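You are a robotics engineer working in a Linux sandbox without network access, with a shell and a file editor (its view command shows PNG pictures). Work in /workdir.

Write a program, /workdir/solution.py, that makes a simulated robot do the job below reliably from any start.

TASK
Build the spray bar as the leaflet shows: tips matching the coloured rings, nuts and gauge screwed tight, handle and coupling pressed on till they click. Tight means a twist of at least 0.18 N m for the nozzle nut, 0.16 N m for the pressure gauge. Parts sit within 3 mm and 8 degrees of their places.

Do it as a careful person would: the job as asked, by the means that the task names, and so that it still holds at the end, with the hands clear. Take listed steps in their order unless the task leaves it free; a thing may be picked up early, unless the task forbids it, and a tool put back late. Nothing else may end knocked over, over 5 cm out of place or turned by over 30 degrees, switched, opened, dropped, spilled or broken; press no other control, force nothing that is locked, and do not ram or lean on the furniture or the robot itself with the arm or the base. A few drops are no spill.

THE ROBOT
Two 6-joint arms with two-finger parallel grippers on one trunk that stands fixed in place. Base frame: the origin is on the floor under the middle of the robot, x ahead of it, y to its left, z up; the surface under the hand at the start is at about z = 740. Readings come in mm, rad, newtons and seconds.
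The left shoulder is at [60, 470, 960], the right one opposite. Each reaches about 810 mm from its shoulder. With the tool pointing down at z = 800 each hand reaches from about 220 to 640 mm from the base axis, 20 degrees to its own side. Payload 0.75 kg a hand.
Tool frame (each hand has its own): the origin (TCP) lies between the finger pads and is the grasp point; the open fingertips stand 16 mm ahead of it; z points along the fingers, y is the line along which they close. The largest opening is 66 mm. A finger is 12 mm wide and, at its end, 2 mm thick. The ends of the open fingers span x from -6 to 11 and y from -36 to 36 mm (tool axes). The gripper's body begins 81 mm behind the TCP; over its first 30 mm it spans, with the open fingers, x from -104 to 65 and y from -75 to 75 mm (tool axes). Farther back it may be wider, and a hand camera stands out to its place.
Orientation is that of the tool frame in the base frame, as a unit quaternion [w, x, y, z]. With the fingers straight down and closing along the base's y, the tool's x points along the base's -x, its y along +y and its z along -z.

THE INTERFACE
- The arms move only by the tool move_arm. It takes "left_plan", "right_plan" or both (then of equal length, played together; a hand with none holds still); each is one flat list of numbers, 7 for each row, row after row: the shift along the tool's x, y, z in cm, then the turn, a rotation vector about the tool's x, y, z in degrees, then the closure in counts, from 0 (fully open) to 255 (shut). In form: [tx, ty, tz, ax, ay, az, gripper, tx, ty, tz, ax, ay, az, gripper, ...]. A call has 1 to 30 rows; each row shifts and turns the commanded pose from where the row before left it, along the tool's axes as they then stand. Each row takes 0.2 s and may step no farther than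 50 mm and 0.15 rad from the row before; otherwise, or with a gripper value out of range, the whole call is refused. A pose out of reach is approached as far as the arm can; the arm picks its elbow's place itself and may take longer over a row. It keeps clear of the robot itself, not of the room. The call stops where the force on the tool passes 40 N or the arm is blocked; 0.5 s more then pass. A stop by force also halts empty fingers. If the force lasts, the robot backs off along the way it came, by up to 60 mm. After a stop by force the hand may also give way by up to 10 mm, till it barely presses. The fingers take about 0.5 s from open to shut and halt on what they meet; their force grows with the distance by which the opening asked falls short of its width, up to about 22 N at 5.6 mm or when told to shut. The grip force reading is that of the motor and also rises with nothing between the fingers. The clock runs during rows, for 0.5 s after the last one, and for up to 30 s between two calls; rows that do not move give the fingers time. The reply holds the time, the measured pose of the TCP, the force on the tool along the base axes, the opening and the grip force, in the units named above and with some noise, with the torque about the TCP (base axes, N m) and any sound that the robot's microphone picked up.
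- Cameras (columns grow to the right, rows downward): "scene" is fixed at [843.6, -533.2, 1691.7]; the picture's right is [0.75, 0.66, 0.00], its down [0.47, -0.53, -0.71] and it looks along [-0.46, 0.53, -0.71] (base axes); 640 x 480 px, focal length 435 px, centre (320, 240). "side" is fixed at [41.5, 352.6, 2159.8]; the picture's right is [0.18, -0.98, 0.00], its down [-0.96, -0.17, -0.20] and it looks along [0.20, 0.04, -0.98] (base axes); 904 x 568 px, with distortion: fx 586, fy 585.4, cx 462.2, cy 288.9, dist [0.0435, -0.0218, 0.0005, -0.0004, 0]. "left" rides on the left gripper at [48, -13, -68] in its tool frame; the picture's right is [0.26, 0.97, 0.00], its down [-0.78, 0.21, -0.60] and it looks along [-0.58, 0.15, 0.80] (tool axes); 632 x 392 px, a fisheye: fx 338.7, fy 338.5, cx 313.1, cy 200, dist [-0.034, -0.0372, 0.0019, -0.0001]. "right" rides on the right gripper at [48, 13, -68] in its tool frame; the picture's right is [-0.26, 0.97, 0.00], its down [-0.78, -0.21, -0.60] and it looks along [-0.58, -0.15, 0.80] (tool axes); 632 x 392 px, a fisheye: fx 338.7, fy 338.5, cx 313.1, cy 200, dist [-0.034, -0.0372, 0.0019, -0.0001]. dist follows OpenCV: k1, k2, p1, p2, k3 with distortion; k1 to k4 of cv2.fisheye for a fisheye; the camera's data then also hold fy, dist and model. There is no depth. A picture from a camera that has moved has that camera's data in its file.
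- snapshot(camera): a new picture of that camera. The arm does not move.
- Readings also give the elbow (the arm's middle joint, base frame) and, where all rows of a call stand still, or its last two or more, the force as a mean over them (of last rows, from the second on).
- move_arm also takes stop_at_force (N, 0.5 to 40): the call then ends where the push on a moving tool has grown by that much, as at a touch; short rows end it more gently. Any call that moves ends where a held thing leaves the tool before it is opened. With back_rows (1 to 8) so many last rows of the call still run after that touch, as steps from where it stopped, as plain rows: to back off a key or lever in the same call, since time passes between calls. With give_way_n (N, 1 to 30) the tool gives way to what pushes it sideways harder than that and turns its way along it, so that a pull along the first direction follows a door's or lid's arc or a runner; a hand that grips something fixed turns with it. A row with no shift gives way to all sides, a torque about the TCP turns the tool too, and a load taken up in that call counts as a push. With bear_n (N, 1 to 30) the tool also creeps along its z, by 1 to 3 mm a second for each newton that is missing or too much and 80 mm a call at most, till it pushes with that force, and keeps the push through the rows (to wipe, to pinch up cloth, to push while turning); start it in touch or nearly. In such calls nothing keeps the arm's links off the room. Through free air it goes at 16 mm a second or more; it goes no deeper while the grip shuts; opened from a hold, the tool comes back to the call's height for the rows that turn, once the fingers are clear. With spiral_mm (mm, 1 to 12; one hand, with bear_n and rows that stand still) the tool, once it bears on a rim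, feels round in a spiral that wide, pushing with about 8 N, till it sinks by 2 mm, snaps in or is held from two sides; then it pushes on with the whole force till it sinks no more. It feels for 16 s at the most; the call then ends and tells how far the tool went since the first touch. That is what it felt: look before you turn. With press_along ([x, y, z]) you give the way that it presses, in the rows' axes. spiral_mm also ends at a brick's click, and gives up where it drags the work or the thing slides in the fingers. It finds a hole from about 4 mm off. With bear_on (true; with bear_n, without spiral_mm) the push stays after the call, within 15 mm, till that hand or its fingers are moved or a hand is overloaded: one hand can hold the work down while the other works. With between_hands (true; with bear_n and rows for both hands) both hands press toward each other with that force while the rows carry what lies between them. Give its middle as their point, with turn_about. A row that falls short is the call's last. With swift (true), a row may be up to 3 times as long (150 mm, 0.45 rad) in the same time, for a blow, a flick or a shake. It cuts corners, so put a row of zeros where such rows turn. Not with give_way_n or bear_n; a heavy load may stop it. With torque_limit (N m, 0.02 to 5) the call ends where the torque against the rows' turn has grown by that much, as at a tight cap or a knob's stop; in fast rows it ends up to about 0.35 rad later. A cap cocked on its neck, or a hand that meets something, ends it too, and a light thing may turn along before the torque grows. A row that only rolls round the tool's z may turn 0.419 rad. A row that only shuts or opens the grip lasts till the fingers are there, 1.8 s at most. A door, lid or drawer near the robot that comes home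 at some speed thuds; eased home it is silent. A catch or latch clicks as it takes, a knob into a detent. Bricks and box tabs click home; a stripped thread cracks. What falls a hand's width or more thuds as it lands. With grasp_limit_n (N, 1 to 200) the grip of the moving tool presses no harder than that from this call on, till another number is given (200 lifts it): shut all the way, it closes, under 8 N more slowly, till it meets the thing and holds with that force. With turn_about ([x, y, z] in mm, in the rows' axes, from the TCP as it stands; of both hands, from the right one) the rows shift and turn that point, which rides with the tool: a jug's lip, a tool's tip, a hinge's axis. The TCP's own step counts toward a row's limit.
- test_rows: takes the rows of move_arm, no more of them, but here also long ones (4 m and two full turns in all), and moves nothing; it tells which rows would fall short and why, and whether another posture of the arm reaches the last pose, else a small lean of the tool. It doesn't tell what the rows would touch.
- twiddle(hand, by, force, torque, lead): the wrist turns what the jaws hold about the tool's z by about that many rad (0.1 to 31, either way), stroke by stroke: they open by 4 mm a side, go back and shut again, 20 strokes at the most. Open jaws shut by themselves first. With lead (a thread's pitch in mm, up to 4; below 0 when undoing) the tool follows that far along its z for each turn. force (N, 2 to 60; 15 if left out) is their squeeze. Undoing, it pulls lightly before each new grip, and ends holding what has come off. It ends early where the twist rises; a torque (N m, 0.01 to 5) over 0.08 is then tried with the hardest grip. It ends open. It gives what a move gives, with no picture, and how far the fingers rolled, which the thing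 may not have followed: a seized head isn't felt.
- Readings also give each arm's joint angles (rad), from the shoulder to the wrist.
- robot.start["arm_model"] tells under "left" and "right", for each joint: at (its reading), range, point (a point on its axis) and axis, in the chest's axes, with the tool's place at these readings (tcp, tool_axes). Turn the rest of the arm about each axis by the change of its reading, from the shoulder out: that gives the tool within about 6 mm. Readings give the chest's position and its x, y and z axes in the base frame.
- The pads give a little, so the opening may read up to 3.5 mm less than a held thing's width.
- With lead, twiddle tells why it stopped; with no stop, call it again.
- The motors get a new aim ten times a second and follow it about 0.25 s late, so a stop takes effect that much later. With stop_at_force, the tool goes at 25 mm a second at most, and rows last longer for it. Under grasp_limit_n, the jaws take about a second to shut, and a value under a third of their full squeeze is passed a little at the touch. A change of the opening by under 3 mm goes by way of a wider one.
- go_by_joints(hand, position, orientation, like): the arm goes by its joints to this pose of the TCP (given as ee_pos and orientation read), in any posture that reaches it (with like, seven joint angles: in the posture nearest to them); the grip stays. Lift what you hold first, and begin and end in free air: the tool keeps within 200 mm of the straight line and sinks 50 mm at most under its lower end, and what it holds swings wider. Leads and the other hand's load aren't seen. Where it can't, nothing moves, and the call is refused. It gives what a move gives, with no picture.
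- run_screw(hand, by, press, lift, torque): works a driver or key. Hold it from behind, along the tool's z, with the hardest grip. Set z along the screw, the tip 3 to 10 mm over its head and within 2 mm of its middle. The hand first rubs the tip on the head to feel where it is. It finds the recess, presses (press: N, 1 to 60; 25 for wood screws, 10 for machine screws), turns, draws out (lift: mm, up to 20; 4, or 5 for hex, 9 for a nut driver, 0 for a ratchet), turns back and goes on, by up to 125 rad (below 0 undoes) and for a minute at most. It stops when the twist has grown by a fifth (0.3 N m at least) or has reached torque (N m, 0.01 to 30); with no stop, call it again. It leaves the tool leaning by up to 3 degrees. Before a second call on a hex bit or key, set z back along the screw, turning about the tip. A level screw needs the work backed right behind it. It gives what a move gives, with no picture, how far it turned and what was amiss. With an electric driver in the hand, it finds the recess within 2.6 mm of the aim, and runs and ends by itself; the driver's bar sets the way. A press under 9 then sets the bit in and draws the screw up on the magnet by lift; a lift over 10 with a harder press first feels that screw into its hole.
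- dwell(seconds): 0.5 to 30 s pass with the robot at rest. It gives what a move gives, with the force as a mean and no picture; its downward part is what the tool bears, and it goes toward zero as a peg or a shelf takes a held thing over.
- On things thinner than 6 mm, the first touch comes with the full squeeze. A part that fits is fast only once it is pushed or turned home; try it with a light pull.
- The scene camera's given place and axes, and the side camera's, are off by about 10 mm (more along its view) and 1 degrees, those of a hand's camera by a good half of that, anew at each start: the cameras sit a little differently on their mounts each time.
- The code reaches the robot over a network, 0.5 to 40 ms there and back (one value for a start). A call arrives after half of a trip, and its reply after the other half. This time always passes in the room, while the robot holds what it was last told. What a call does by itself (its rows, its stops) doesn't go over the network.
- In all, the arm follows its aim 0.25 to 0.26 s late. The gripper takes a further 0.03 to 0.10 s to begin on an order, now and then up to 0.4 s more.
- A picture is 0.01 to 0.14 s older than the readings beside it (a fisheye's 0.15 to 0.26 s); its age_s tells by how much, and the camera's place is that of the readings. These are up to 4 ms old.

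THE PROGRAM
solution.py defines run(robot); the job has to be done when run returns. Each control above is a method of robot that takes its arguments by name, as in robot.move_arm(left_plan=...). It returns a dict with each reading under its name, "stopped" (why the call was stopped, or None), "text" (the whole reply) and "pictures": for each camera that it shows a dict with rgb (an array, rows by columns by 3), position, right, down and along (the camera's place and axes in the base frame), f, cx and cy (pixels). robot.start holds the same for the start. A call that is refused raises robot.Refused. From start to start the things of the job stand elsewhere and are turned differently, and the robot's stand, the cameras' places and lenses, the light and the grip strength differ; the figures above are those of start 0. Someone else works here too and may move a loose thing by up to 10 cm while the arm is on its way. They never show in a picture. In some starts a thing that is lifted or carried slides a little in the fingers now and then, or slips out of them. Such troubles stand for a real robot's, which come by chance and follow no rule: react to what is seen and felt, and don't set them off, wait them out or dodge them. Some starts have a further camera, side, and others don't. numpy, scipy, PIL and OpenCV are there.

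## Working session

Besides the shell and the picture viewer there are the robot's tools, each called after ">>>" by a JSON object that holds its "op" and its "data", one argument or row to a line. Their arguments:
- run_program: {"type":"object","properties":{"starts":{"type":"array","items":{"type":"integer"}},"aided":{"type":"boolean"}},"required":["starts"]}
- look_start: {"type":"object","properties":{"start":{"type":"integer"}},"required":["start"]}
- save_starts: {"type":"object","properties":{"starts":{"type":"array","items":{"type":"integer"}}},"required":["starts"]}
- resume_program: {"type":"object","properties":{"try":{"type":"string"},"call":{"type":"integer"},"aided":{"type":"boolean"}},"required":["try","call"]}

Start 0 reads:
time: 0.0
left_ee_pos: [331.0, 120.9, 1053.3]
left_orientation: [-0.005, 0.002, 1.0, 0.006]
left_force: [0.5, 0.2, -1.3]
left_torque: [-0.01, -0.02, 0.02]
left_width: 65.9
left_gripper_force: 0.0
left_joint angles: [0.911, 0.302, 0.0, 1.189, 0.002, 1.667, 0.906]
left_elbow: [150.1, 355.1, 1229.2]
right_ee_pos: [329.1, -125.2, 982.7]
right_orientation: [-0.005, -0.002, 1.0, -0.005]
right_force: [-0.9, 0.0, 0.1]
right_torque: [0.03, 0.03, -0.02]
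right_width: 65.9
right_gripper_force: 0.0
right_joint angles: [0.908, 0.295, 0.0, 1.433, 0.002, 1.429, 0.902]
right_elbow: [148.8, -356.0, 1229.9]
chest position: [0.0, 0.2, 960.0]
chest axes: [[1.0, -0.0004, 0.0], [0.0004, 1.0, 0.0], [0.0, 0.0, 1.0]]
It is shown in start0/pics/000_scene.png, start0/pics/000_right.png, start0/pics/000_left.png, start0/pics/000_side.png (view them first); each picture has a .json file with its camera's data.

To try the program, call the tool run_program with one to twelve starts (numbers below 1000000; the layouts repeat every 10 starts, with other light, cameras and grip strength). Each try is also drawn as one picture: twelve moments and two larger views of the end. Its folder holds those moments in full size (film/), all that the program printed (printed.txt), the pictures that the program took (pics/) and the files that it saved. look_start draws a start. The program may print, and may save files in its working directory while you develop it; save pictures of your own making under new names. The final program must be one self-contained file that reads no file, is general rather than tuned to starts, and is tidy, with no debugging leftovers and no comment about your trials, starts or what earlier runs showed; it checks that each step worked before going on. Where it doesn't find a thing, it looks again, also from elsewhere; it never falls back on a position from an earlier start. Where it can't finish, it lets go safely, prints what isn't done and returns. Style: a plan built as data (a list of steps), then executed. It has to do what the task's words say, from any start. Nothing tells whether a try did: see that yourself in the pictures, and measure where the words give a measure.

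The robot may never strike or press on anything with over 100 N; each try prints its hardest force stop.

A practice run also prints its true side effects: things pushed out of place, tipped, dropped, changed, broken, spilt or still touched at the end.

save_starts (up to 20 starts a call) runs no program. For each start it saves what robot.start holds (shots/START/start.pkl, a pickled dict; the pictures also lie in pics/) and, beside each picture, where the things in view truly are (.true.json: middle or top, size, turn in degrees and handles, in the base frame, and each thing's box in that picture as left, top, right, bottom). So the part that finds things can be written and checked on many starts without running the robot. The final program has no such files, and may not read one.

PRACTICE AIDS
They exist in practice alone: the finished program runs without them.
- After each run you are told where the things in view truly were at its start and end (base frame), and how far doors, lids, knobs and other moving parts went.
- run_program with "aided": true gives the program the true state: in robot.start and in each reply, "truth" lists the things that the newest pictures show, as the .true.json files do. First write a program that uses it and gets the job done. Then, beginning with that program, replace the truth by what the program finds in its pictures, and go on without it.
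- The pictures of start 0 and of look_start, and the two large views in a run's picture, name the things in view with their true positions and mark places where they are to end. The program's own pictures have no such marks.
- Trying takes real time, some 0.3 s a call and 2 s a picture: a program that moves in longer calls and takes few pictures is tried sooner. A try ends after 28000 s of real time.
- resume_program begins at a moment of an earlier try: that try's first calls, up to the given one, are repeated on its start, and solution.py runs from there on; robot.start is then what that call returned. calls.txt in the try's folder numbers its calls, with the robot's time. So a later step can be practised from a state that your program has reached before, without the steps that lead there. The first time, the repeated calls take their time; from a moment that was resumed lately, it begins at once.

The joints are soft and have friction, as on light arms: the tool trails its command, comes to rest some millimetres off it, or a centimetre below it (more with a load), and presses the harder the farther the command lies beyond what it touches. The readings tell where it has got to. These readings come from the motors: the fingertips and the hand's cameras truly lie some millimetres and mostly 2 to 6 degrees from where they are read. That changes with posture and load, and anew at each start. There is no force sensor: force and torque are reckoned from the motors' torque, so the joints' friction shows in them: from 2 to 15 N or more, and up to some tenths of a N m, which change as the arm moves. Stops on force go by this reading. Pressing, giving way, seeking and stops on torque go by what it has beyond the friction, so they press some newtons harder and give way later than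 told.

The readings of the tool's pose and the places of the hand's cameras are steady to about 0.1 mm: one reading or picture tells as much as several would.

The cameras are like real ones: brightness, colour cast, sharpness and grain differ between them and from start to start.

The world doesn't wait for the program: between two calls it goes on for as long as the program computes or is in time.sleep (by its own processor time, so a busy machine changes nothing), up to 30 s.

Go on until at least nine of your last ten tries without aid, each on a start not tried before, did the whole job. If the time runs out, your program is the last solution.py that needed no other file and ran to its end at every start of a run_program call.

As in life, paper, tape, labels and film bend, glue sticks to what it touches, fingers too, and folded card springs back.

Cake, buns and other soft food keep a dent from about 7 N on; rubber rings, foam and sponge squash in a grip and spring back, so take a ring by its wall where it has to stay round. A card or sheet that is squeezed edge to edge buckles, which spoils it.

```bash
cd /workdir && ls -laR . | head -50 && for f in start0/pics/*.json; do echo $f; cat $f; echo; done; nproc; free -g; python3 -c "import cv2, scipy, numpy; print(cv2.__version__, scipy.__version__, numpy.__version__)"
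```

```text
.:
total 16
drwxr-xr-x  4 agent agent 4096 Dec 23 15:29 .
drwxr-xr-x 22 root  root  4096 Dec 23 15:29 ..
drwxr-xr-x  2 agent agent 4096 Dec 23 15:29 pics
drwxr-xr-x  3 agent agent 4096 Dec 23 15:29 start0

./pics:
total 8
drwxr-xr-x 2 agent agent 4096 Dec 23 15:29 .
drwxr-xr-x 4 agent agent 4096 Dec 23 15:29 ..

./start0:
total 12
drwxr-xr-x 3 agent agent 4096 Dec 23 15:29 .
drwxr-xr-x 4 agent agent 4096 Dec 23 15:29 ..
drwxr-xr-x 2 agent agent 4096 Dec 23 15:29 pics

./start0/pics:
total 2060
drwxr-xr-x 2 agent agent   4096 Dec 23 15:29 .
drwxr-xr-x 3 agent agent   4096 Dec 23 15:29 ..
-rw-r--r-- 1 agent agent    271 Jan  1  1970 000_left.json
-rw-r--r-- 1 agent agent 377030 Jan  1  1970 000_left.png
-rw-r--r-- 1 agent agent    274 Jan  1  1970 000_right.json
-rw-r--r-- 1 agent agent 313550 Jan  1  1970 000_right.png
-rw-r--r-- 1 agent agent    194 Jan  1  1970 000_scene.json
-rw-r--r-- 1 agent agent 548213 Jan  1  1970 000_scene.png
-rw-r--r-- 1 agent agent    272 Jan  1  1970 000_side.json
-rw-r--r-- 1 agent agent 836956 Jan  1  1970 000_side.png
start0/pics/000_left.json
{"position": [283.9, 107.2, 1121.0], "right": [-0.2522, 0.9676, 0.0142], "down": [0.7829, 0.1955, 0.5906], "along": [0.5686, 0.16, -0.8069], "f": 338.7, "cx": 313.1, "cy": 200.0, "fy": 338.5, "dist": [-0.034, -0.0372, 0.0019, -0.0001], "model": "fisheye", "age_s": 0.203}
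start0/pics/000_right.json
{"position": [281.8, -111.5, 1050.1], "right": [0.2533, 0.9673, -0.0144], "down": [0.7828, -0.1962, 0.5904], "along": [0.5682, -0.1609, -0.807], "f": 338.7, "cx": 313.1, "cy": 200.0, "fy": 338.5, "dist": [-0.034, -0.0372, 0.0019, -0.0001], "model": "fisheye", "age_s": 0.23}
start0/pics/000_scene.json
{"position": [843.6, -533.2, 1691.7], "right": [0.7537, 0.6572, 0.0], "down": [0.4656, -0.534, -0.7058], "along": [-0.4638, 0.532, -0.7084], "f": 434.9, "cx": 320.0, "cy": 240.0, "age_s": 0.041}
start0/pics/000_side.json
{"position": [41.5, 352.6, 2159.8], "right": [0.1788, -0.9839, 0.0], "down": [-0.963, -0.175, -0.2047], "along": [0.2014, 0.0366, -0.9788], "f": 586.0, "cx": 462.2, "cy": 288.9, "fy": 585.4, "dist": [0.0435, -0.0218, 0.0005, -0.0004, 0], "model": "radial", "age_s": 0.018}
2
               total        used        free      shared  buff/cache   available
Mem:               3           0           3           0           0           3
Swap:              0           0           0
4.12.0 1.16.1 2.3.5
```

View /workdir/start0/pics/000_scene.png

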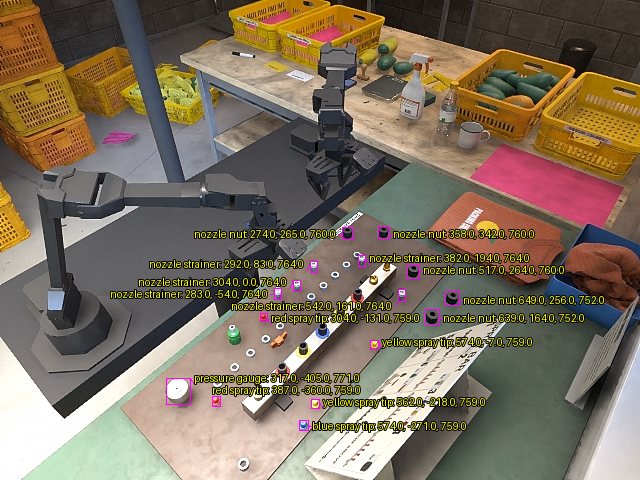

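View /workdir/start0/pics/000_right.png

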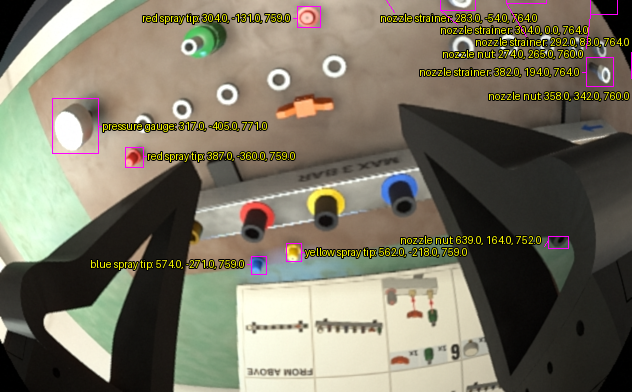

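View /workdir/start0/pics/000_left.png

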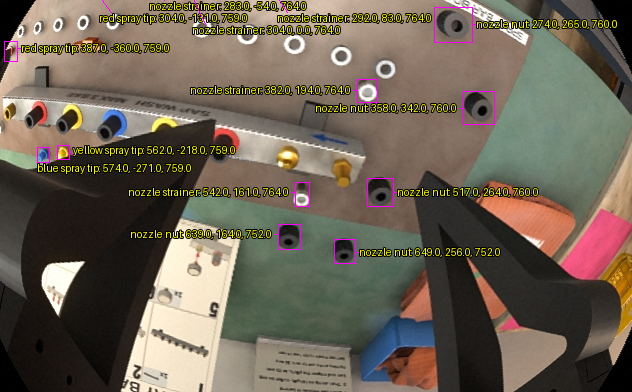

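View /workdir/start0/pics/000_side.png

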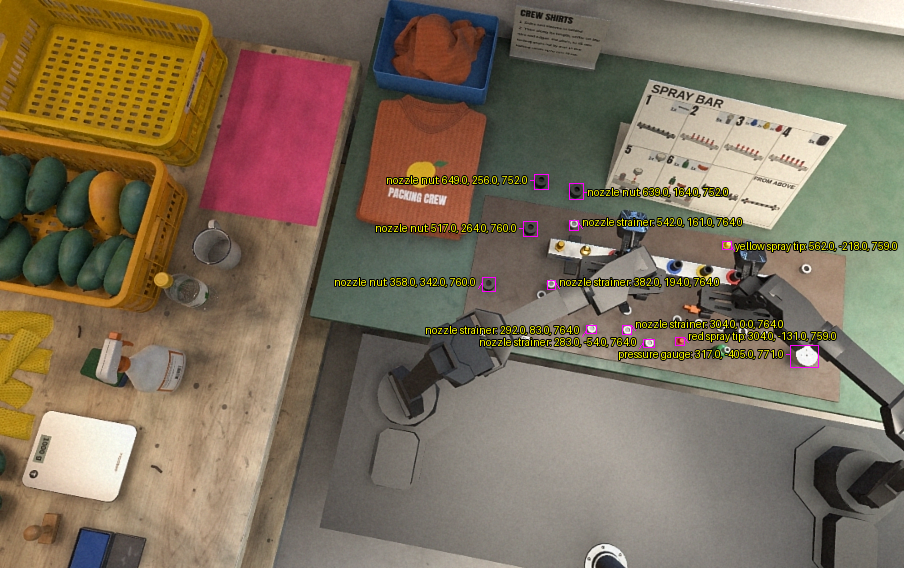

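>>> {"op": "save_starts", "data": {
  "starts": [0,1,2,3,4,5,6,7,8,9,10,11,12,13,14,15,16,17,18,19]
}}

```text
shots/0: start.pkl, pics/000_scene.true.json, pics/000_right.true.json, pics/000_left.true.json, pics/000_side.true.json
shots/1: start.pkl, pics/000_scene.true.json, pics/000_right.true.json, pics/000_left.true.json, pics/000_side.true.json
shots/2: start.pkl, pics/000_scene.true.json, pics/000_right.true.json, pics/000_left.true.json, pics/000_side.true.json
shots/3: start.pkl, pics/000_scene.true.json, pics/000_right.true.json, pics/000_left.true.json, pics/000_side.true.json
shots/4: start.pkl, pics/000_scene.true.json, pics/000_right.true.json, pics/000_left.true.json, pics/000_side.true.json
shots/5: start.pkl, pics/000_scene.true.json, pics/000_right.true.json, pics/000_left.true.json, pics/000_side.true.json
shots/6: start.pkl, pics/000_scene.true.json, pics/000_right.true.json, pics/000_left.true.json, pics/000_side.true.json
shots/7: start.pkl, pics/000_scene.true.json, pics/000_right.true.json, pics/000_left.true.json, pics/000_side.true.json
shots/8: start.pkl, pics/000_scene.true.json, pics/000_right.true.json, pics/000_left.true.json, pics/000_side.true.json
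shots/9: start.pkl, pics/000_scene.true.json, pics/000_right.true.json, pics/000_left.true.json, pics/000_side.true.json
shots/10: start.pkl, pics/000_scene.true.json, pics/000_right.true.json, pics/000_left.true.json, pics/000_side.true.json
shots/11: start.pkl, pics/000_scene.true.json, pics/000_right.true.json, pics/000_left.true.json, pics/000_side.true.json
shots/12: start.pkl, pics/000_scene.true.json, pics/000_right.true.json, pics/000_left.true.json, pics/000_side.true.json
shots/13: start.pkl, pics/000_scene.true.json, pics/000_right.true.json, pics/000_left.true.json, pics/000_side.true.json
shots/14: start.pkl, pics/000_scene.true.json, pics/000_right.true.json, pics/000_left.true.json, pics/000_side.true.json
shots/15: start.pkl, pics/000_scene.true.json, pics/000_right.true.json, pics/000_left.true.json, pics/000_side.true.json
shots/16: start.pkl, pics/000_scene.true.json, pics/000_right.true.json, pics/000_left.true.json, pics/000_side.true.json
shots/17: start.pkl, pics/000_scene.true.json, pics/000_right.true.json, pics/000_left.true.json, pics/000_side.true.json
shots/18: start.pkl, pics/000_scene.true.json, pics/000_right.true.json, pics/000_left.true.json, pics/000_side.true.json
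shots/19: start.pkl, pics/000_scene.true.json, pics/000_right.true.json, pics/000_left.true.json, pics/000_side.true.json
```

```bash
cd /workdir && ls shots/0 shots/0/pics && cat shots/0/pics/000_scene.true.json; echo; python3 -c "
import pickle
d=pickle.load(open('shots/0/start.pkl','rb'))
for k,v in d.items():
    if k=='pictures':
        for c,p in v.items(): print(c,{a:(b if a!='rgb' else b.shape) for a,b in p.items()})
    else: print(k,v)
"
```

```text
shots/0:
pics
start.pkl

shots/0/pics:
000_left.json
000_left.png
000_left.true.json
000_right.json
000_right.png
000_right.true.json
000_scene.json
000_scene.png
000_scene.true.json
000_side.json
000_side.png
000_side.true.json
{"time_s": 0.0, "things": [{"name": "nozzle strainer", "centre": [283.0, -54.0, 764.0], "size": [19.0, 19.0, 33.0], "yaw": 147.0, "tilt": 0, "foot_top_z": [748.0, 781.0], "box": [274, 288, 281, 299]}, {"name": "red spray tip", "centre": [304.0, -131.0, 759.0], "size": [19.0, 19.0, 22.0], "yaw": 51.0, "tilt": 0, "foot_top_z": [748.0, 770.0], "box": [260, 313, 267, 321]}, {"name": "nozzle strainer", "centre": [382.0, 194.0, 764.0], "size": [19.0, 19.0, 33.0], "yaw": -36.0, "tilt": 0, "foot_top_z": [748.0, 781.0], "box": [358, 255, 365, 266]}, {"name": "yellow spray tip", "centre": [574.0, -7.0, 759.0], "size": [19.0, 19.0, 22.0], "yaw": 126.0, "tilt": 0, "foot_top_z": [748.0, 770.0], "box": [370, 340, 378, 349]}, {"name": "nozzle strainer", "centre": [304.0, 0.0, 764.0], "size": [19.0, 19.0, 33.0], "yaw": -163.0, "tilt": 0, "foot_top_z": [748.0, 781.0], "box": [293, 280, 300, 291]}, {"name": "blue spray tip", "centre": [574.0, -271.0, 759.0], "size": [19.0, 19.0, 22.0], "yaw": 57.0, "tilt": 0, "foot_top_z": [748.0, 770.0], "box": [299, 420, 308, 430]}, {"name": "nozzle strainer", "centre":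 [542.0, 161.0, 764.0], "size": [19.0, 19.0, 33.0], "yaw": -89.0, "tilt": 0, "foot_top_z": [748.0, 781.0], "box": [398, 289, 405, 301]}, {"name": "yellow spray tip", "centre": [562.0, -218.0, 759.0], "size": [19.0, 19.0, 22.0], "yaw": 41.0, "tilt": 0, "foot_top_z": [748.0, 770.0], "box": [311, 399, 319, 408]}, {"name": "nozzle strainer", "centre": [292.0, 83.0, 764.0], "size": [19.0, 19.0, 33.0], "yaw": -167.0, "tilt": 0, "foot_top_z": [748.0, 781.0], "box": [310, 261, 317, 272]}, {"name": "red spray tip", "centre": [387.0, -360.0, 759.0], "size": [19.0, 19.0, 22.0], "yaw": 129.0, "tilt": 0, "foot_top_z": [748.0, 770.0], "box": [212, 396, 220, 406]}, {"name": "nozzle nut", "centre": [358.0, 342.0, 760.0], "size": [31.0, 31.0, 24.0], "yaw": -151.0, "tilt": 0, "foot_top_z": [748.0, 772.0], "box": [378, 226, 389, 238]}, {"name": "nozzle nut", "centre": [517.0, 264.0, 760.0], "size": [31.0, 31.0, 24.0], "yaw": 13.0, "tilt": 0, "foot_top_z": [748.0, 772.0], "box": [407, 264, 419, 278]}, {"name": "nozzle nut", "centre": [649.0, 256.0, 752.0], "size": [31.0, 31.0, 24.0], "yaw": -41.0, "tilt": 0, "foot_top_z": [740.0, 764.0], "box": [445, 291, 459, 305]}, {"name": "nozzle nut", "centre": [274.0, 265.0, 760.0], "size": [31.0, 31.0, 24.0], "yaw": -24.0, "tilt": 0, "foot_top_z": [748.0, 772.0], "box": [342, 227, 353, 239]}, {"name": "nozzle nut", "centre": [639.0, 164.0, 752.0], "size": [31.0, 31.0, 24.0], "yaw": 27.0, "tilt": 0, "foot_top_z": [740.0, 764.0], "box": [425, 309, 439, 324]}, {"name": "pressure gauge", "centre": [317.0, -405.0, 771.0], "size": [50.0, 50.0, 46.0], "yaw": 141.0, "tilt": 0, "foot_top_z": [748.0, 794.0], "box": [166, 378, 190, 404]}]}
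stopped None
text time: 0.0
left_ee_pos: [331.0, 120.9, 1053.3]
left_orientation: [-0.005, 0.002, 1.0, 0.006]
left_force: [0.5, 0.2, -1.3]
left_torque: [-0.01, -0.02, 0.02]
left_width: 65.9
left_gripper_force: 0.0
left_joint angles: [0.911, 0.302, 0.0, 1.189, 0.002, 1.667, 0.906]
left_elbow: [150.1, 355.1, 1229.2]
right_ee_pos: [329.1, -125.2, 982.7]
right_orientation: [-0.005, -0.002, 1.0, -0.005]
right_force: [-0.9, 0.0, 0.1]
right_torque: [0.03, 0.03, -0.02]
right_width: 65.9
right_gripper_force: 0.0
right_joint angles: [0.908, 0.295, 0.0, 1.433, 0.002, 1.429, 0.902]
right_elbow: [148.8, -356.0, 1229.9]
chest position: [0.0, 0.2, 960.0]
chest axes: [[1.0, -0.0004, 0.0], [0.0004, 1.0, 0.0], [0.0, 0.0, 1.0]]
time 0.0
left_ee_pos [331.0, 120.9, 1053.3]
left_orientation [-0.005, 0.002, 1.0, 0.006]
left_force [0.5, 0.2, -1.3]
left_torque [-0.01, -0.02, 0.02]
left_width 65.9
left_gripper_force 0.0
left_joint angles [0.911, 0.302, 0.0, 1.189, 0.002, 1.667, 0.906]
left_elbow [150.1, 355.1, 1229.2]
right_ee_pos [329.1, -125.2, 982.7]
right_orientation [-0.005, -0.002, 1.0, -0.005]
right_force [-0.9, 0.0, 0.1]
right_torque [0.03, 0.03, -0.02]
right_width 65.9
right_gripper_force 0.0
right_joint angles [0.908, 0.295, 0.0, 1.433, 0.002, 1.429, 0.902]
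right_elbow [148.8, -356.0, 1229.9]
chest position [0.0, 0.2, 960.0]
chest axes [[1.0, -0.0004, 0.0], [0.0004, 1.0, 0.0], [0.0, 0.0, 1.0]]
scene {'position': array([ 843.6, -533.2, 1691.7]), 'right': array([0.7537, 0.6572, 0.    ]), 'down': array([ 0.4656, -0.534 , -0.7058]), 'along': array([-0.4638,  0.532 , -0.7084]), 'f': 434.9, 'cx': 320.0, 'cy': 240.0, 'age_s': 0.041, 'rgb': (480, 640, 3)}
right {'position': array([ 281.8, -111.5, 1050.1]), 'right': array([ 0.2533,  0.9673, -0.0144]), 'down': array([ 0.7828, -0.1962,  0.5904]), 'along': array([ 0.5682, -0.1609, -0.807 ]), 'f': 338.7, 'cx': 313.1, 'cy': 200.0, 'fy': 338.5, 'dist': array([-0.034 , -0.0372,  0.0019, -0.0001]), 'model': 'fisheye', 'age_s': 0.23, 'rgb': (392, 632, 3)}
left {'position': array([ 283.9,  107.2, 1121. ]), 'right': array([-0.2522,  0.9676,  0.0142]), 'down': array([0.7829, 0.1955, 0.5906]), 'along': array([ 0.5686,  0.16  , -0.8069]), 'f': 338.7, 'cx': 313.1, 'cy': 200.0, 'fy': 338.5, 'dist': array([-0.034 , -0.0372,  0.0019, -0.0001]), 'model': 'fisheye', 'age_s': 0.203, 'rgb': (392, 632, 3)}
side {'position': array([  41.5,  352.6, 2159.8]), 'right': array([ 0.1788, -0.9839,  0.    ]), 'down': array([-0.963 , -0.175 , -0.2047]), 'along': array([ 0.2014,  0.0366, -0.9788]), 'f': 586.0, 'cx': 462.2, 'cy': 288.9, 'fy': 585.4, 'dist': array([ 0.0435, -0.0218,  0.0005, -0.0004,  0.    ]), 'model': 'radial', 'age_s': 0.018, 'rgb': (568, 904, 3)}
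arm_model {'left': {'at': [0.91036, 0.30177, 0.0, 1.18874, 0.00122, 1.66749, 0.90652], 'range': [[-3.05433, 3.05433], [-1.81514, 1.22173], [0.0, 0.0], [0.03491, 3.10669], [-3.05433, 3.05433], [-1.8326, 2.19911], [-3.05433, 3.05433]], 'point': [[60.0, 470.0, -48.0], [60.0, 470.0, 0.0], [60.0, 470.0, 0.0], [149.6, 354.7, 268.7], [271.9, 197.2, 284.8], [333.0, 118.5, 292.8], [331.9, 119.8, 188.1]], 'axis': [[0.0, 0.0, -1.0], [0.7897, 0.6135, 0.0], [0.0, 0.0, 0.0], [0.7897, 0.6135, 0.0], [-0.6115, 0.7872, -0.0802], [0.7898, 0.6134, -0.0012], [0.011, -0.0123, 0.9999]], 'slides': [False, False, False, False, False, False, False], 'tcp': [330.9, 121.0, 93.1], 'tool_axes': [[-0.9999, 0.0031, 0.0103], [0.0032, 0.9999, 0.0123], [-0.0102, 0.0123, -0.9999]]}, 'right': {'at': [0.90722, 0.29566, 0.0, 1.43309, 0.00192, 1.42855, 0.90268], 'range': [[-3.05433, 3.05433], [-1.81514, 1.22173], [0.0, 0.0], [0.03491, 3.10669], [-3.05433, 3.05433], [-1.8326, 2.19911], [-3.05433, 3.05433]], 'point': [[60.0, -470.0, -48.0], [60.0, -470.0, 0.0], [60.0, -470.0, 0.0], [148.9, -356.2, 269.6], [270.6, -200.6, 238.2], [331.4, -122.8, 222.4], [330.2, -124.0, 117.7]], 'axis': [[0.0, 0.0, 1.0], [-0.7878, 0.6159, 0.0], [0.0, 0.0, 0.0], [-0.7878, 0.6159, 0.0], [0.6082, 0.778, -0.1573], [-0.7876, 0.6162, 0.0019], [-0.0112, -0.0113, -0.9999]], 'slides': [False, False, False, False, False, False, False], 'tcp': [329.3, -125.1, 22.7], 'tool_axes': [[-0.9999, -0.0035, 0.0104], [-0.0036, 0.9999, -0.0112], [-0.0104, -0.0112, -0.9999]]}}
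```

```bash
cd /workdir && mkdir -p v && cat > zoom.py <<'E'
import sys
from PIL import Image
def zoom(src,box,s,out,rot=0):
    im=Image.open(src).convert('RGB')
    if box: im=im.crop(box)
    im=im.resize((int(im.width*s),int(im.height*s)),Image.LANCZOS)
    if rot: im=im.rotate(rot,expand=True)
    im.save(out)
if __name__=='__main__':
    a=sys.argv
    box=tuple(map(int,a[2].split(','))) if a[2]!='-' else None
    zoom(a[1],box,float(a[3]),a[4],int(a[5]) if len(a)>5 else 0)
E
python3 zoom.py shots/0/pics/000_side.png 590,70,860,240 5 v/a.png
python3 zoom.py shots/0/pics/000_right.png - 2.4 v/b.png
python3 zoom.py shots/0/pics/000_left.png - 2.4 v/c.png
python3 zoom.py shots/0/pics/000_scene.png 110,190,510,480 4 v/d.png
for c in left right side; do cat shots/0/pics/000_$c.true.json | python3 -c "
import json,sys
d=json.load(sys.stdin)
print([k for k in d]); print(sorted(set(t['name'] for t in d['things'])))"; done
```

```text
['time_s', 'things']
['blue spray tip', 'nozzle nut', 'nozzle strainer', 'pressure gauge', 'red spray tip', 'yellow spray tip']
['time_s', 'things']
['blue spray tip', 'nozzle nut', 'nozzle strainer', 'pressure gauge', 'red spray tip', 'yellow spray tip']
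['time_s', 'things']
['blue spray tip', 'nozzle nut', 'nozzle strainer', 'pressure gauge', 'red spray tip', 'yellow spray tip']
```

View /workdir/v/a.png

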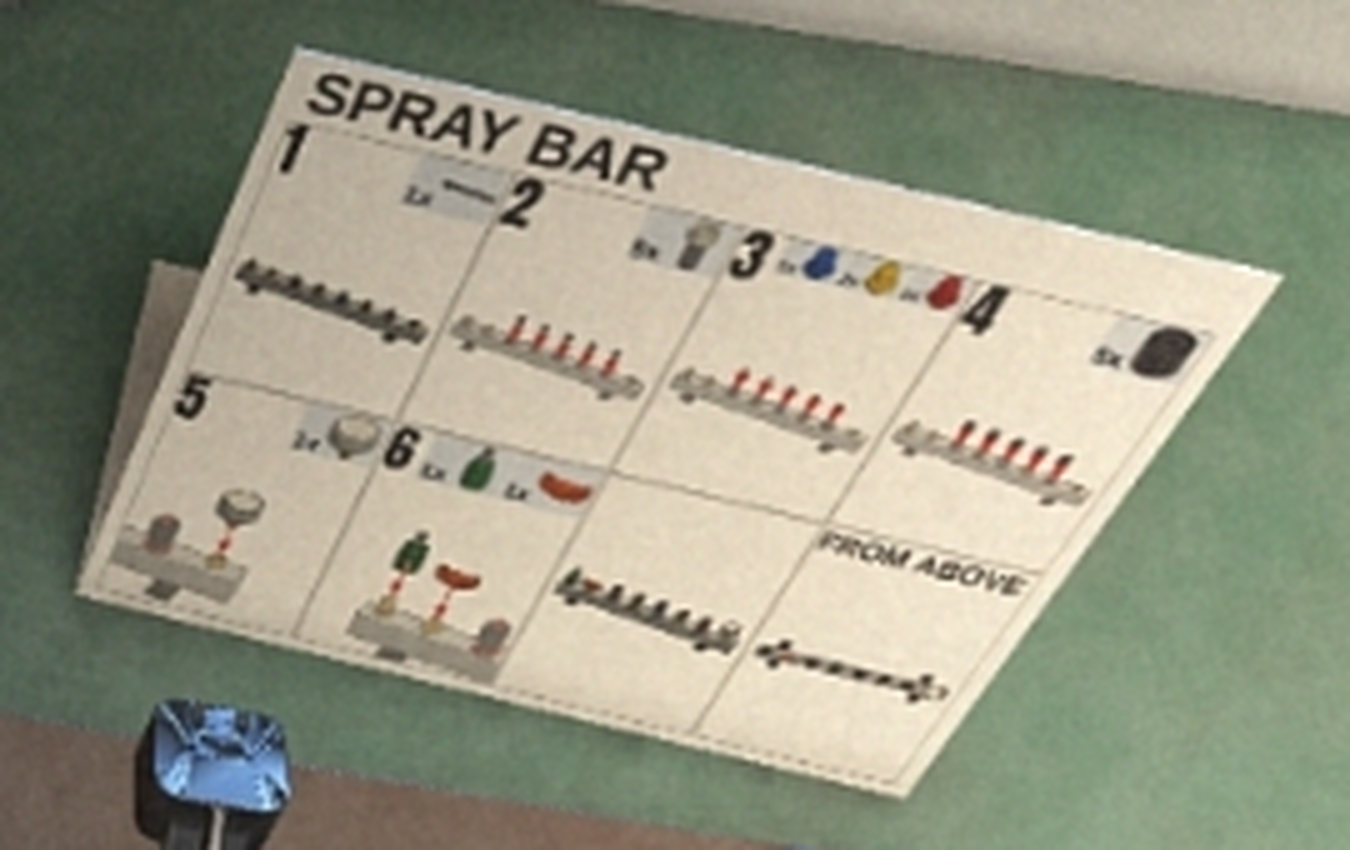

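View /workdir/v/b.png

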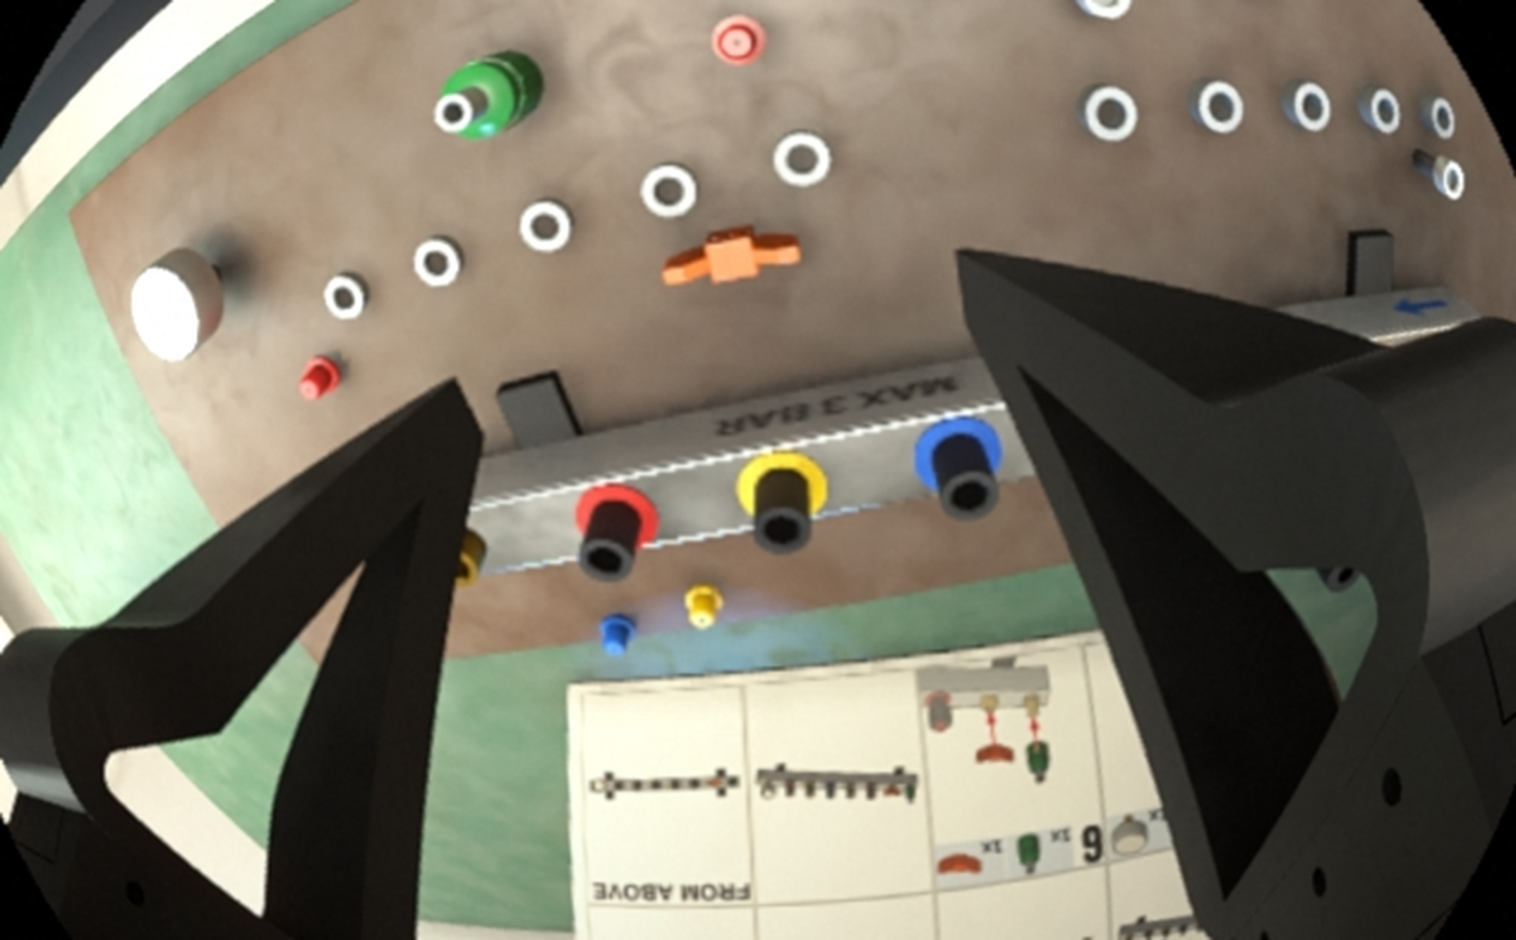

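View /workdir/v/c.png

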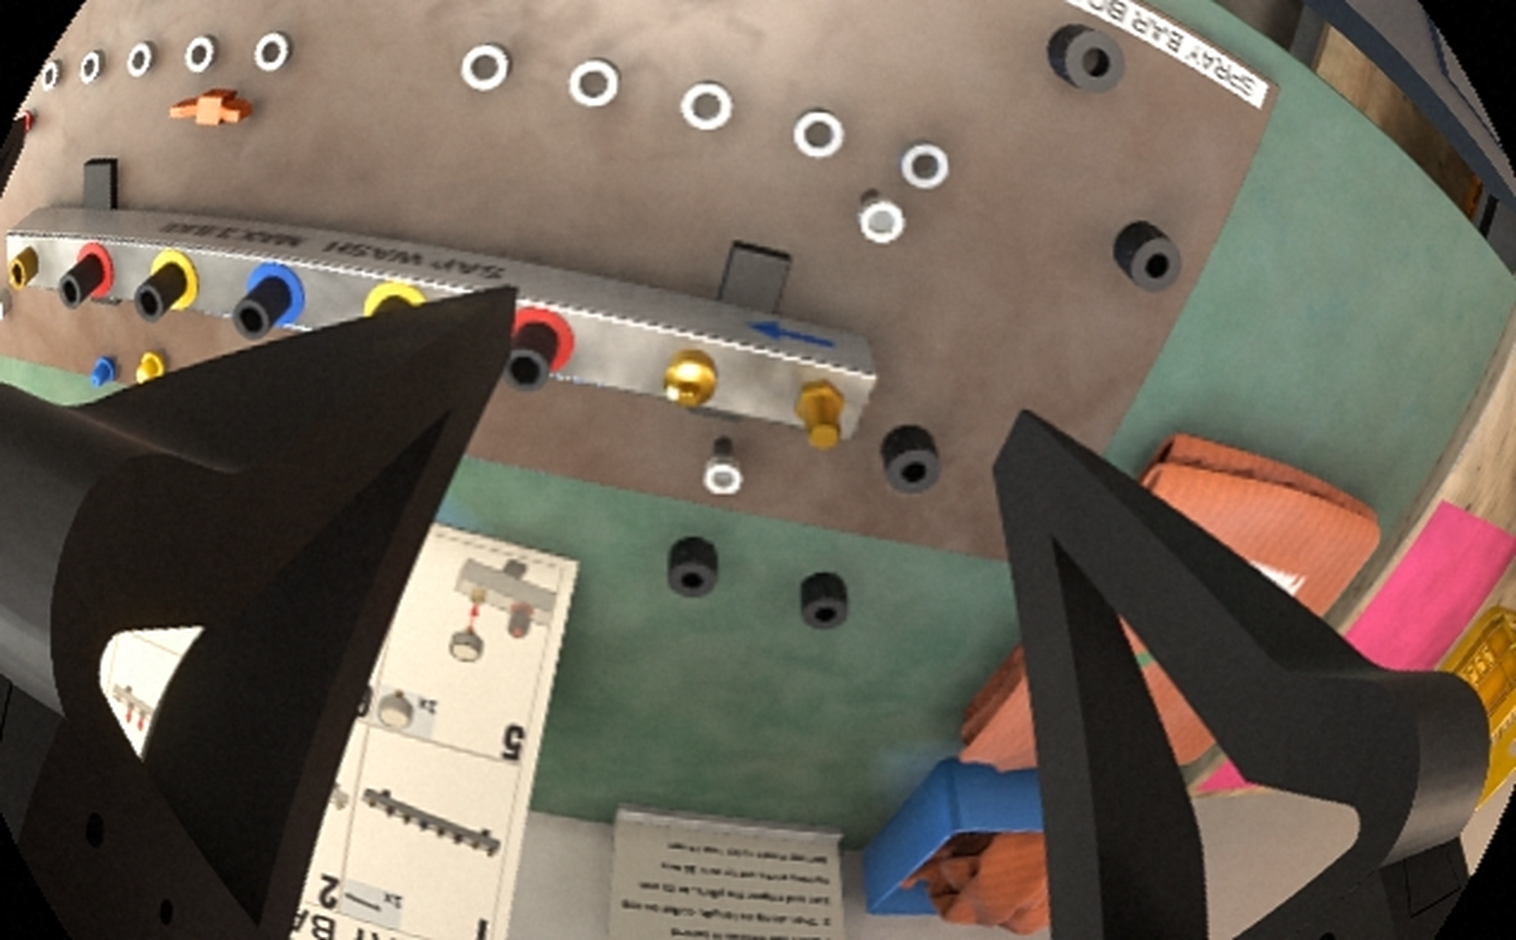

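View /workdir/v/d.png

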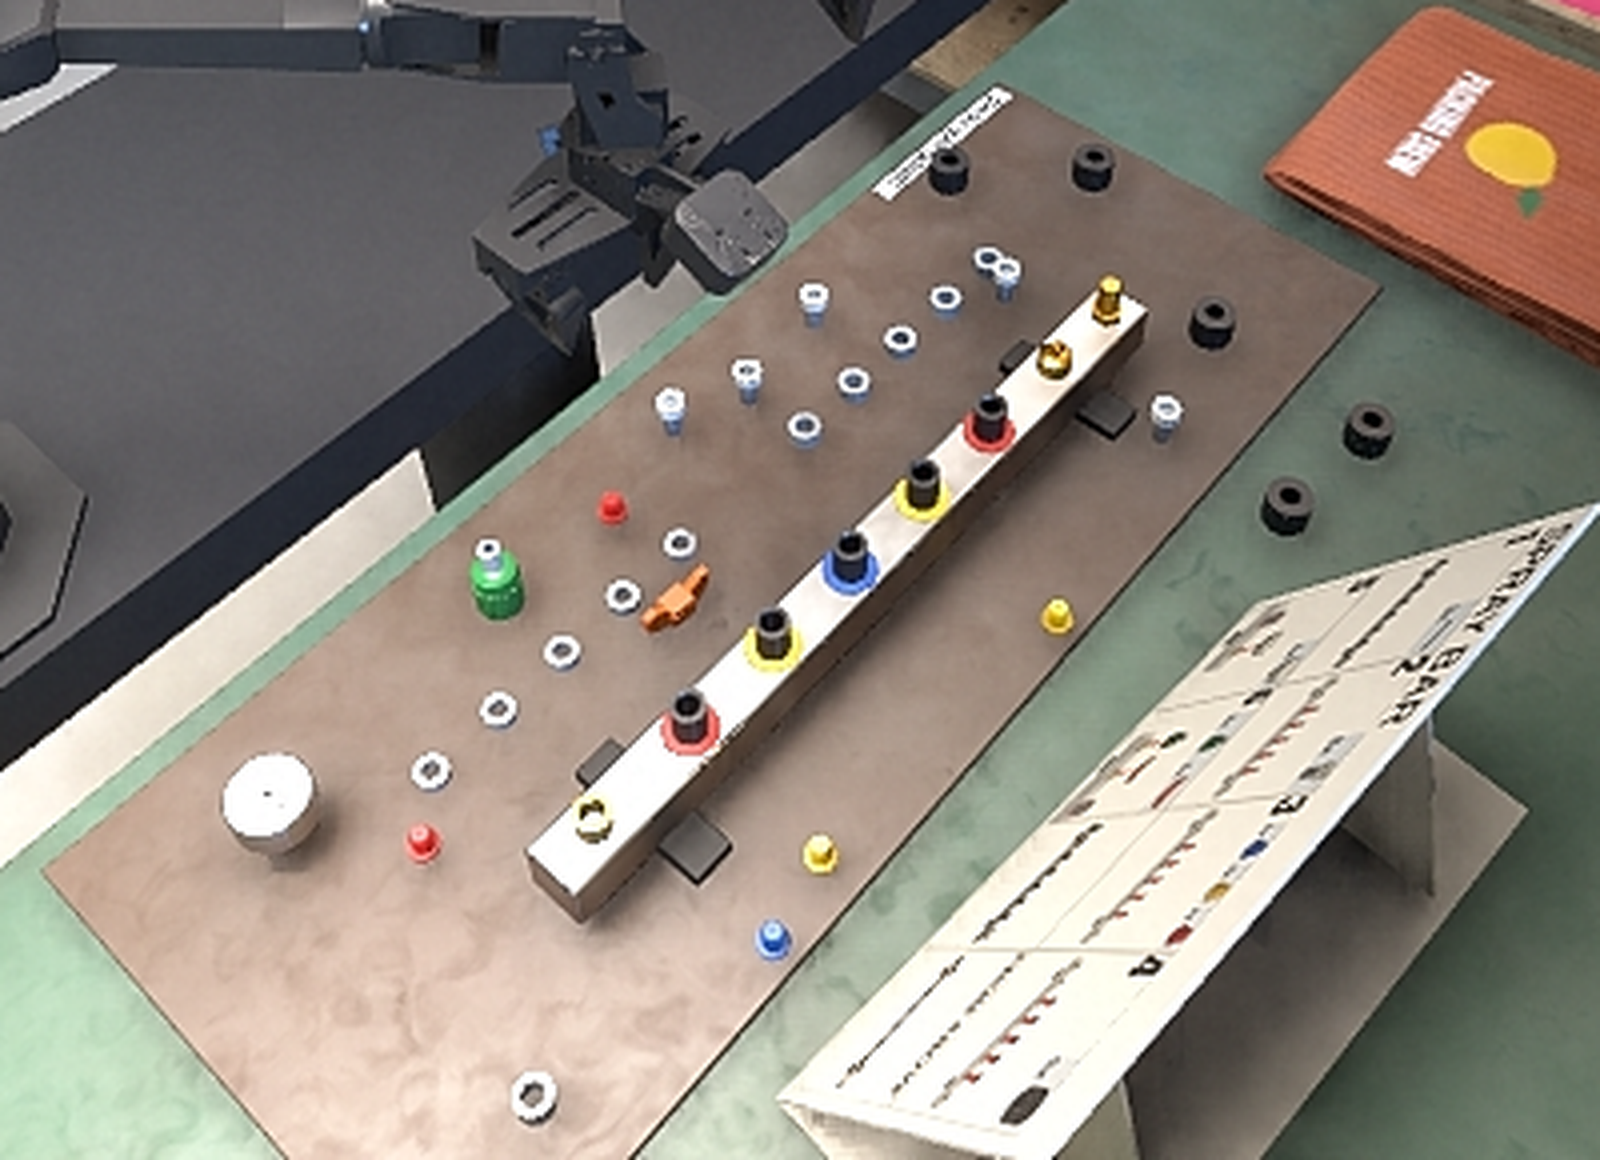

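```bash
cd /workdir && python3 - <<'E'
from PIL import Image
import os
for k,rng in enumerate([range(0,4),range(4,8),range(8,12)]):
    W=Image.new('RGB',(1920,1440))
    for i,s in enumerate(rng):
        im=Image.open(f'shots/{s}/pics/000_scene.png').resize((960,720),Image.LANCZOS)
        W.paste(im,((i%2)*960,(i//2)*720))
    W.save(f'v/sheet{k}.png')
import json,pickle
for s in range(20):
    d=pickle.load(open(f'shots/{s}/start.pkl','rb'))
    print(s,list(d['pictures']),d['left_ee_pos'],d['right_ee_pos'],d['chest position'],d['chest axes'][0], d['pictures']['scene']['position'],d['pictures']['scene']['f'],d['pictures']['scene']['rgb'].shape,d['pictures']['left']['f'],d['pictures']['left']['rgb'].shape, d['arm_model']['left']['point'][1])
E
```

```text
0 ['scene', 'right', 'left', 'side'] [331.0, 120.9, 1053.3] [329.1, -125.2, 982.7] [0.0, 0.2, 960.0] [1.0, -0.0004, 0.0] [ 843.6 -533.2 1691.7] 434.9 (480, 640, 3) 338.7 (392, 632, 3) [60.0, 470.0, 0.0]
1 ['scene', 'right', 'left', 'side'] [315.8, 159.2, 1064.0] [336.1, -106.0, 1007.2] [0.0, -0.1, 960.0] [1.0, -0.0004, 0.0] [ 891.1 1426.5 1952.9] 620.5 (480, 640, 3) 338.7 (392, 632, 3) [60.0, 470.0, 0.0]
2 ['scene', 'right', 'left', 'side'] [334.9, 109.2, 981.8] [334.2, -111.8, 1039.6] [-0.1, 0.0, 959.9] [1.0, -0.0004, 0.0] [  47.8 -927.1 1409.4] 495.4 (480, 640, 3) 338.7 (392, 632, 3) [60.0, 470.0, 0.0]
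3 ['scene', 'right', 'left', 'side'] [411.3, 326.8, 1073.4] [349.6, -40.9, 1027.5] [0.0, -0.1, 959.9] [1.0, 0.0, 0.0] [-520.7 -543.7 2040.1] 596.2 (480, 640, 3) 338.7 (392, 632, 3) [60.0, 470.0, 0.0]
4 ['scene', 'right', 'left', 'side'] [311.4, 166.8, 1074.1] [279.8, -69.6, 1054.1] [0.1, 0.2, 960.2] [1.0, -0.0004, 0.0] [ 441.9 1348.3 1704.2] 506.8 (480, 640, 3) 338.7 (392, 632, 3) [60.0, 470.0, 0.0]
5 ['scene', 'right', 'left', 'side'] [307.6, 174.6, 1104.1] [326.7, -132.5, 1003.0] [0.1, -0.1, 959.9] [1.0, 0.0, 0.0] [ -76.5 1756.9 1359.2] 659.4 (480, 640, 3) 338.7 (392, 632, 3) [60.0, 470.0, 0.0]
6 ['scene', 'right', 'left', 'side'] [338.0, 245.4, 1103.1] [333.9, -112.2, 982.7] [-0.0, 0.2, 960.1] [1.0, -0.0004, 0.0] [  86.2 -998.6 1187.8] 569.4 (480, 640, 3) 338.7 (392, 632, 3) [60.0, 470.0, 0.0]
7 ['scene', 'right', 'left', 'side'] [376.2, 257.6, 1020.9] [284.4, -45.1, 1051.5] [0.1, -0.1, 959.9] [1.0, -0.0004, 0.0] [ 198.8 -868.7 1438.7] 461.4 (480, 640, 3) 338.7 (392, 632, 3) [60.0, 470.0, 0.0]
8 ['scene', 'right', 'left', 'side'] [337.7, 99.0, 982.2] [271.9, -96.2, 1061.6] [-0.0, -0.1, 960.1] [1.0, -0.0004, 0.0] [ 298.2 -972.8 1248.9] 592.1 (480, 640, 3) 338.7 (392, 632, 3) [60.0, 470.0, 0.0]
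9 ['scene', 'right', 'left', 'side'] [387.7, 243.9, 1012.1] [350.3, -37.7, 981.4] [0.1, 0.0, 959.8] [1.0, -0.0004, 0.0] [-542.  -688.1 1963.4] 578.0 (480, 640, 3) 338.7 (392, 632, 3) [60.0, 470.0, 0.0]
10 ['scene', 'right', 'left', 'side'] [323.4, 141.2, 1059.3] [325.3, -135.6, 1046.8] [-0.1, -0.0, 960.0] [1.0, -0.0004, 0.0] [ 149.2 -829.6 1417.7] 480.4 (480, 640, 3) 338.7 (392, 632, 3) [60.0, 470.0, 0.0]
11 ['scene', 'right', 'left', 'side'] [293.3, 199.1, 1109.9] [345.6, -70.2, 1035.8] [-0.0, -0.2, 959.8] [1.0, -0.0004, 0.0] [ 464.  1240.  1764.6] 490.6 (480, 640, 3) 338.7 (392, 632, 3) [60.0, 470.0, 0.0]
12 ['scene', 'right', 'left', 'side'] [333.6, 114.4, 1028.8] [332.3, -117.1, 982.4] [-0.2, 0.1, 960.0] [1.0, -0.0004, 0.0] [   22.1 -1345.4  1232.4] 659.4 (480, 640, 3) 338.7 (392, 632, 3) [60.0, 470.0, 0.0]
13 ['scene', 'right', 'left', 'side'] [368.6, 267.8, 1016.0] [282.7, -56.3, 1064.5] [-0.1, 0.3, 960.0] [1.0, 0.0, 0.0] [1017.7 -472.7 1650.9] 458.2 (480, 640, 3) 338.7 (392, 632, 3) [60.0, 470.0, 0.0]
14 ['scene', 'right', 'left', 'side'] [315.7, 158.5, 1060.9] [280.7, -66.2, 1048.2] [-0.1, -0.0, 960.1] [1.0, -0.0004, 0.0] [-281.3 1749.5 1392.5] 659.4 (480, 640, 3) 338.7 (392, 632, 3) [60.0, 470.0, 0.0]
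15 ['scene', 'right', 'left', 'side'] [360.7, 210.7, 1045.1] [263.0, -119.9, 1071.4] [-0.1, 0.1, 960.0] [1.0, 0.0, 0.0] [  -99.8 -1209.3  1580.8] 659.4 (480, 640, 3) 338.7 (392, 632, 3) [60.0, 470.0, 0.0]
16 ['scene', 'right', 'left', 'side'] [339.7, 242.7, 1076.5] [339.5, -96.3, 1020.9] [-0.0, 0.1, 960.0] [1.0, 0.0, 0.0] [ 608.  1257.9 1711.9] 497.5 (480, 640, 3) 338.7 (392, 632, 3) [60.0, 470.0, 0.0]
17 ['scene', 'right', 'left', 'side'] [396.2, 344.8, 1065.2] [342.9, -79.2, 982.2] [-0.0, 0.0, 960.0] [1.0, 0.0, 0.0] [   60.7 -1254.6  1329.5] 659.4 (480, 640, 3) 338.7 (392, 632, 3) [60.0, 470.0, 0.0]
18 ['scene', 'right', 'left', 'side'] [331.6, 119.5, 1046.6] [323.6, -140.8, 1023.2] [0.0, -0.2, 959.8] [1.0, -0.0004, 0.0] [-126.7 -874.  1259.2] 490.9 (480, 640, 3) 338.7 (392, 632, 3) [60.0, 470.0, 0.0]
19 ['scene', 'right', 'left', 'side'] [352.8, 265.6, 1034.6] [346.1, -61.3, 981.2] [-0.0, -0.1, 960.0] [1.0, 0.0, 0.0] [-367.  -463.4 2244.9] 590.0 (480, 640, 3) 338.7 (392, 632, 3) [60.0, 470.0, 0.0]
```

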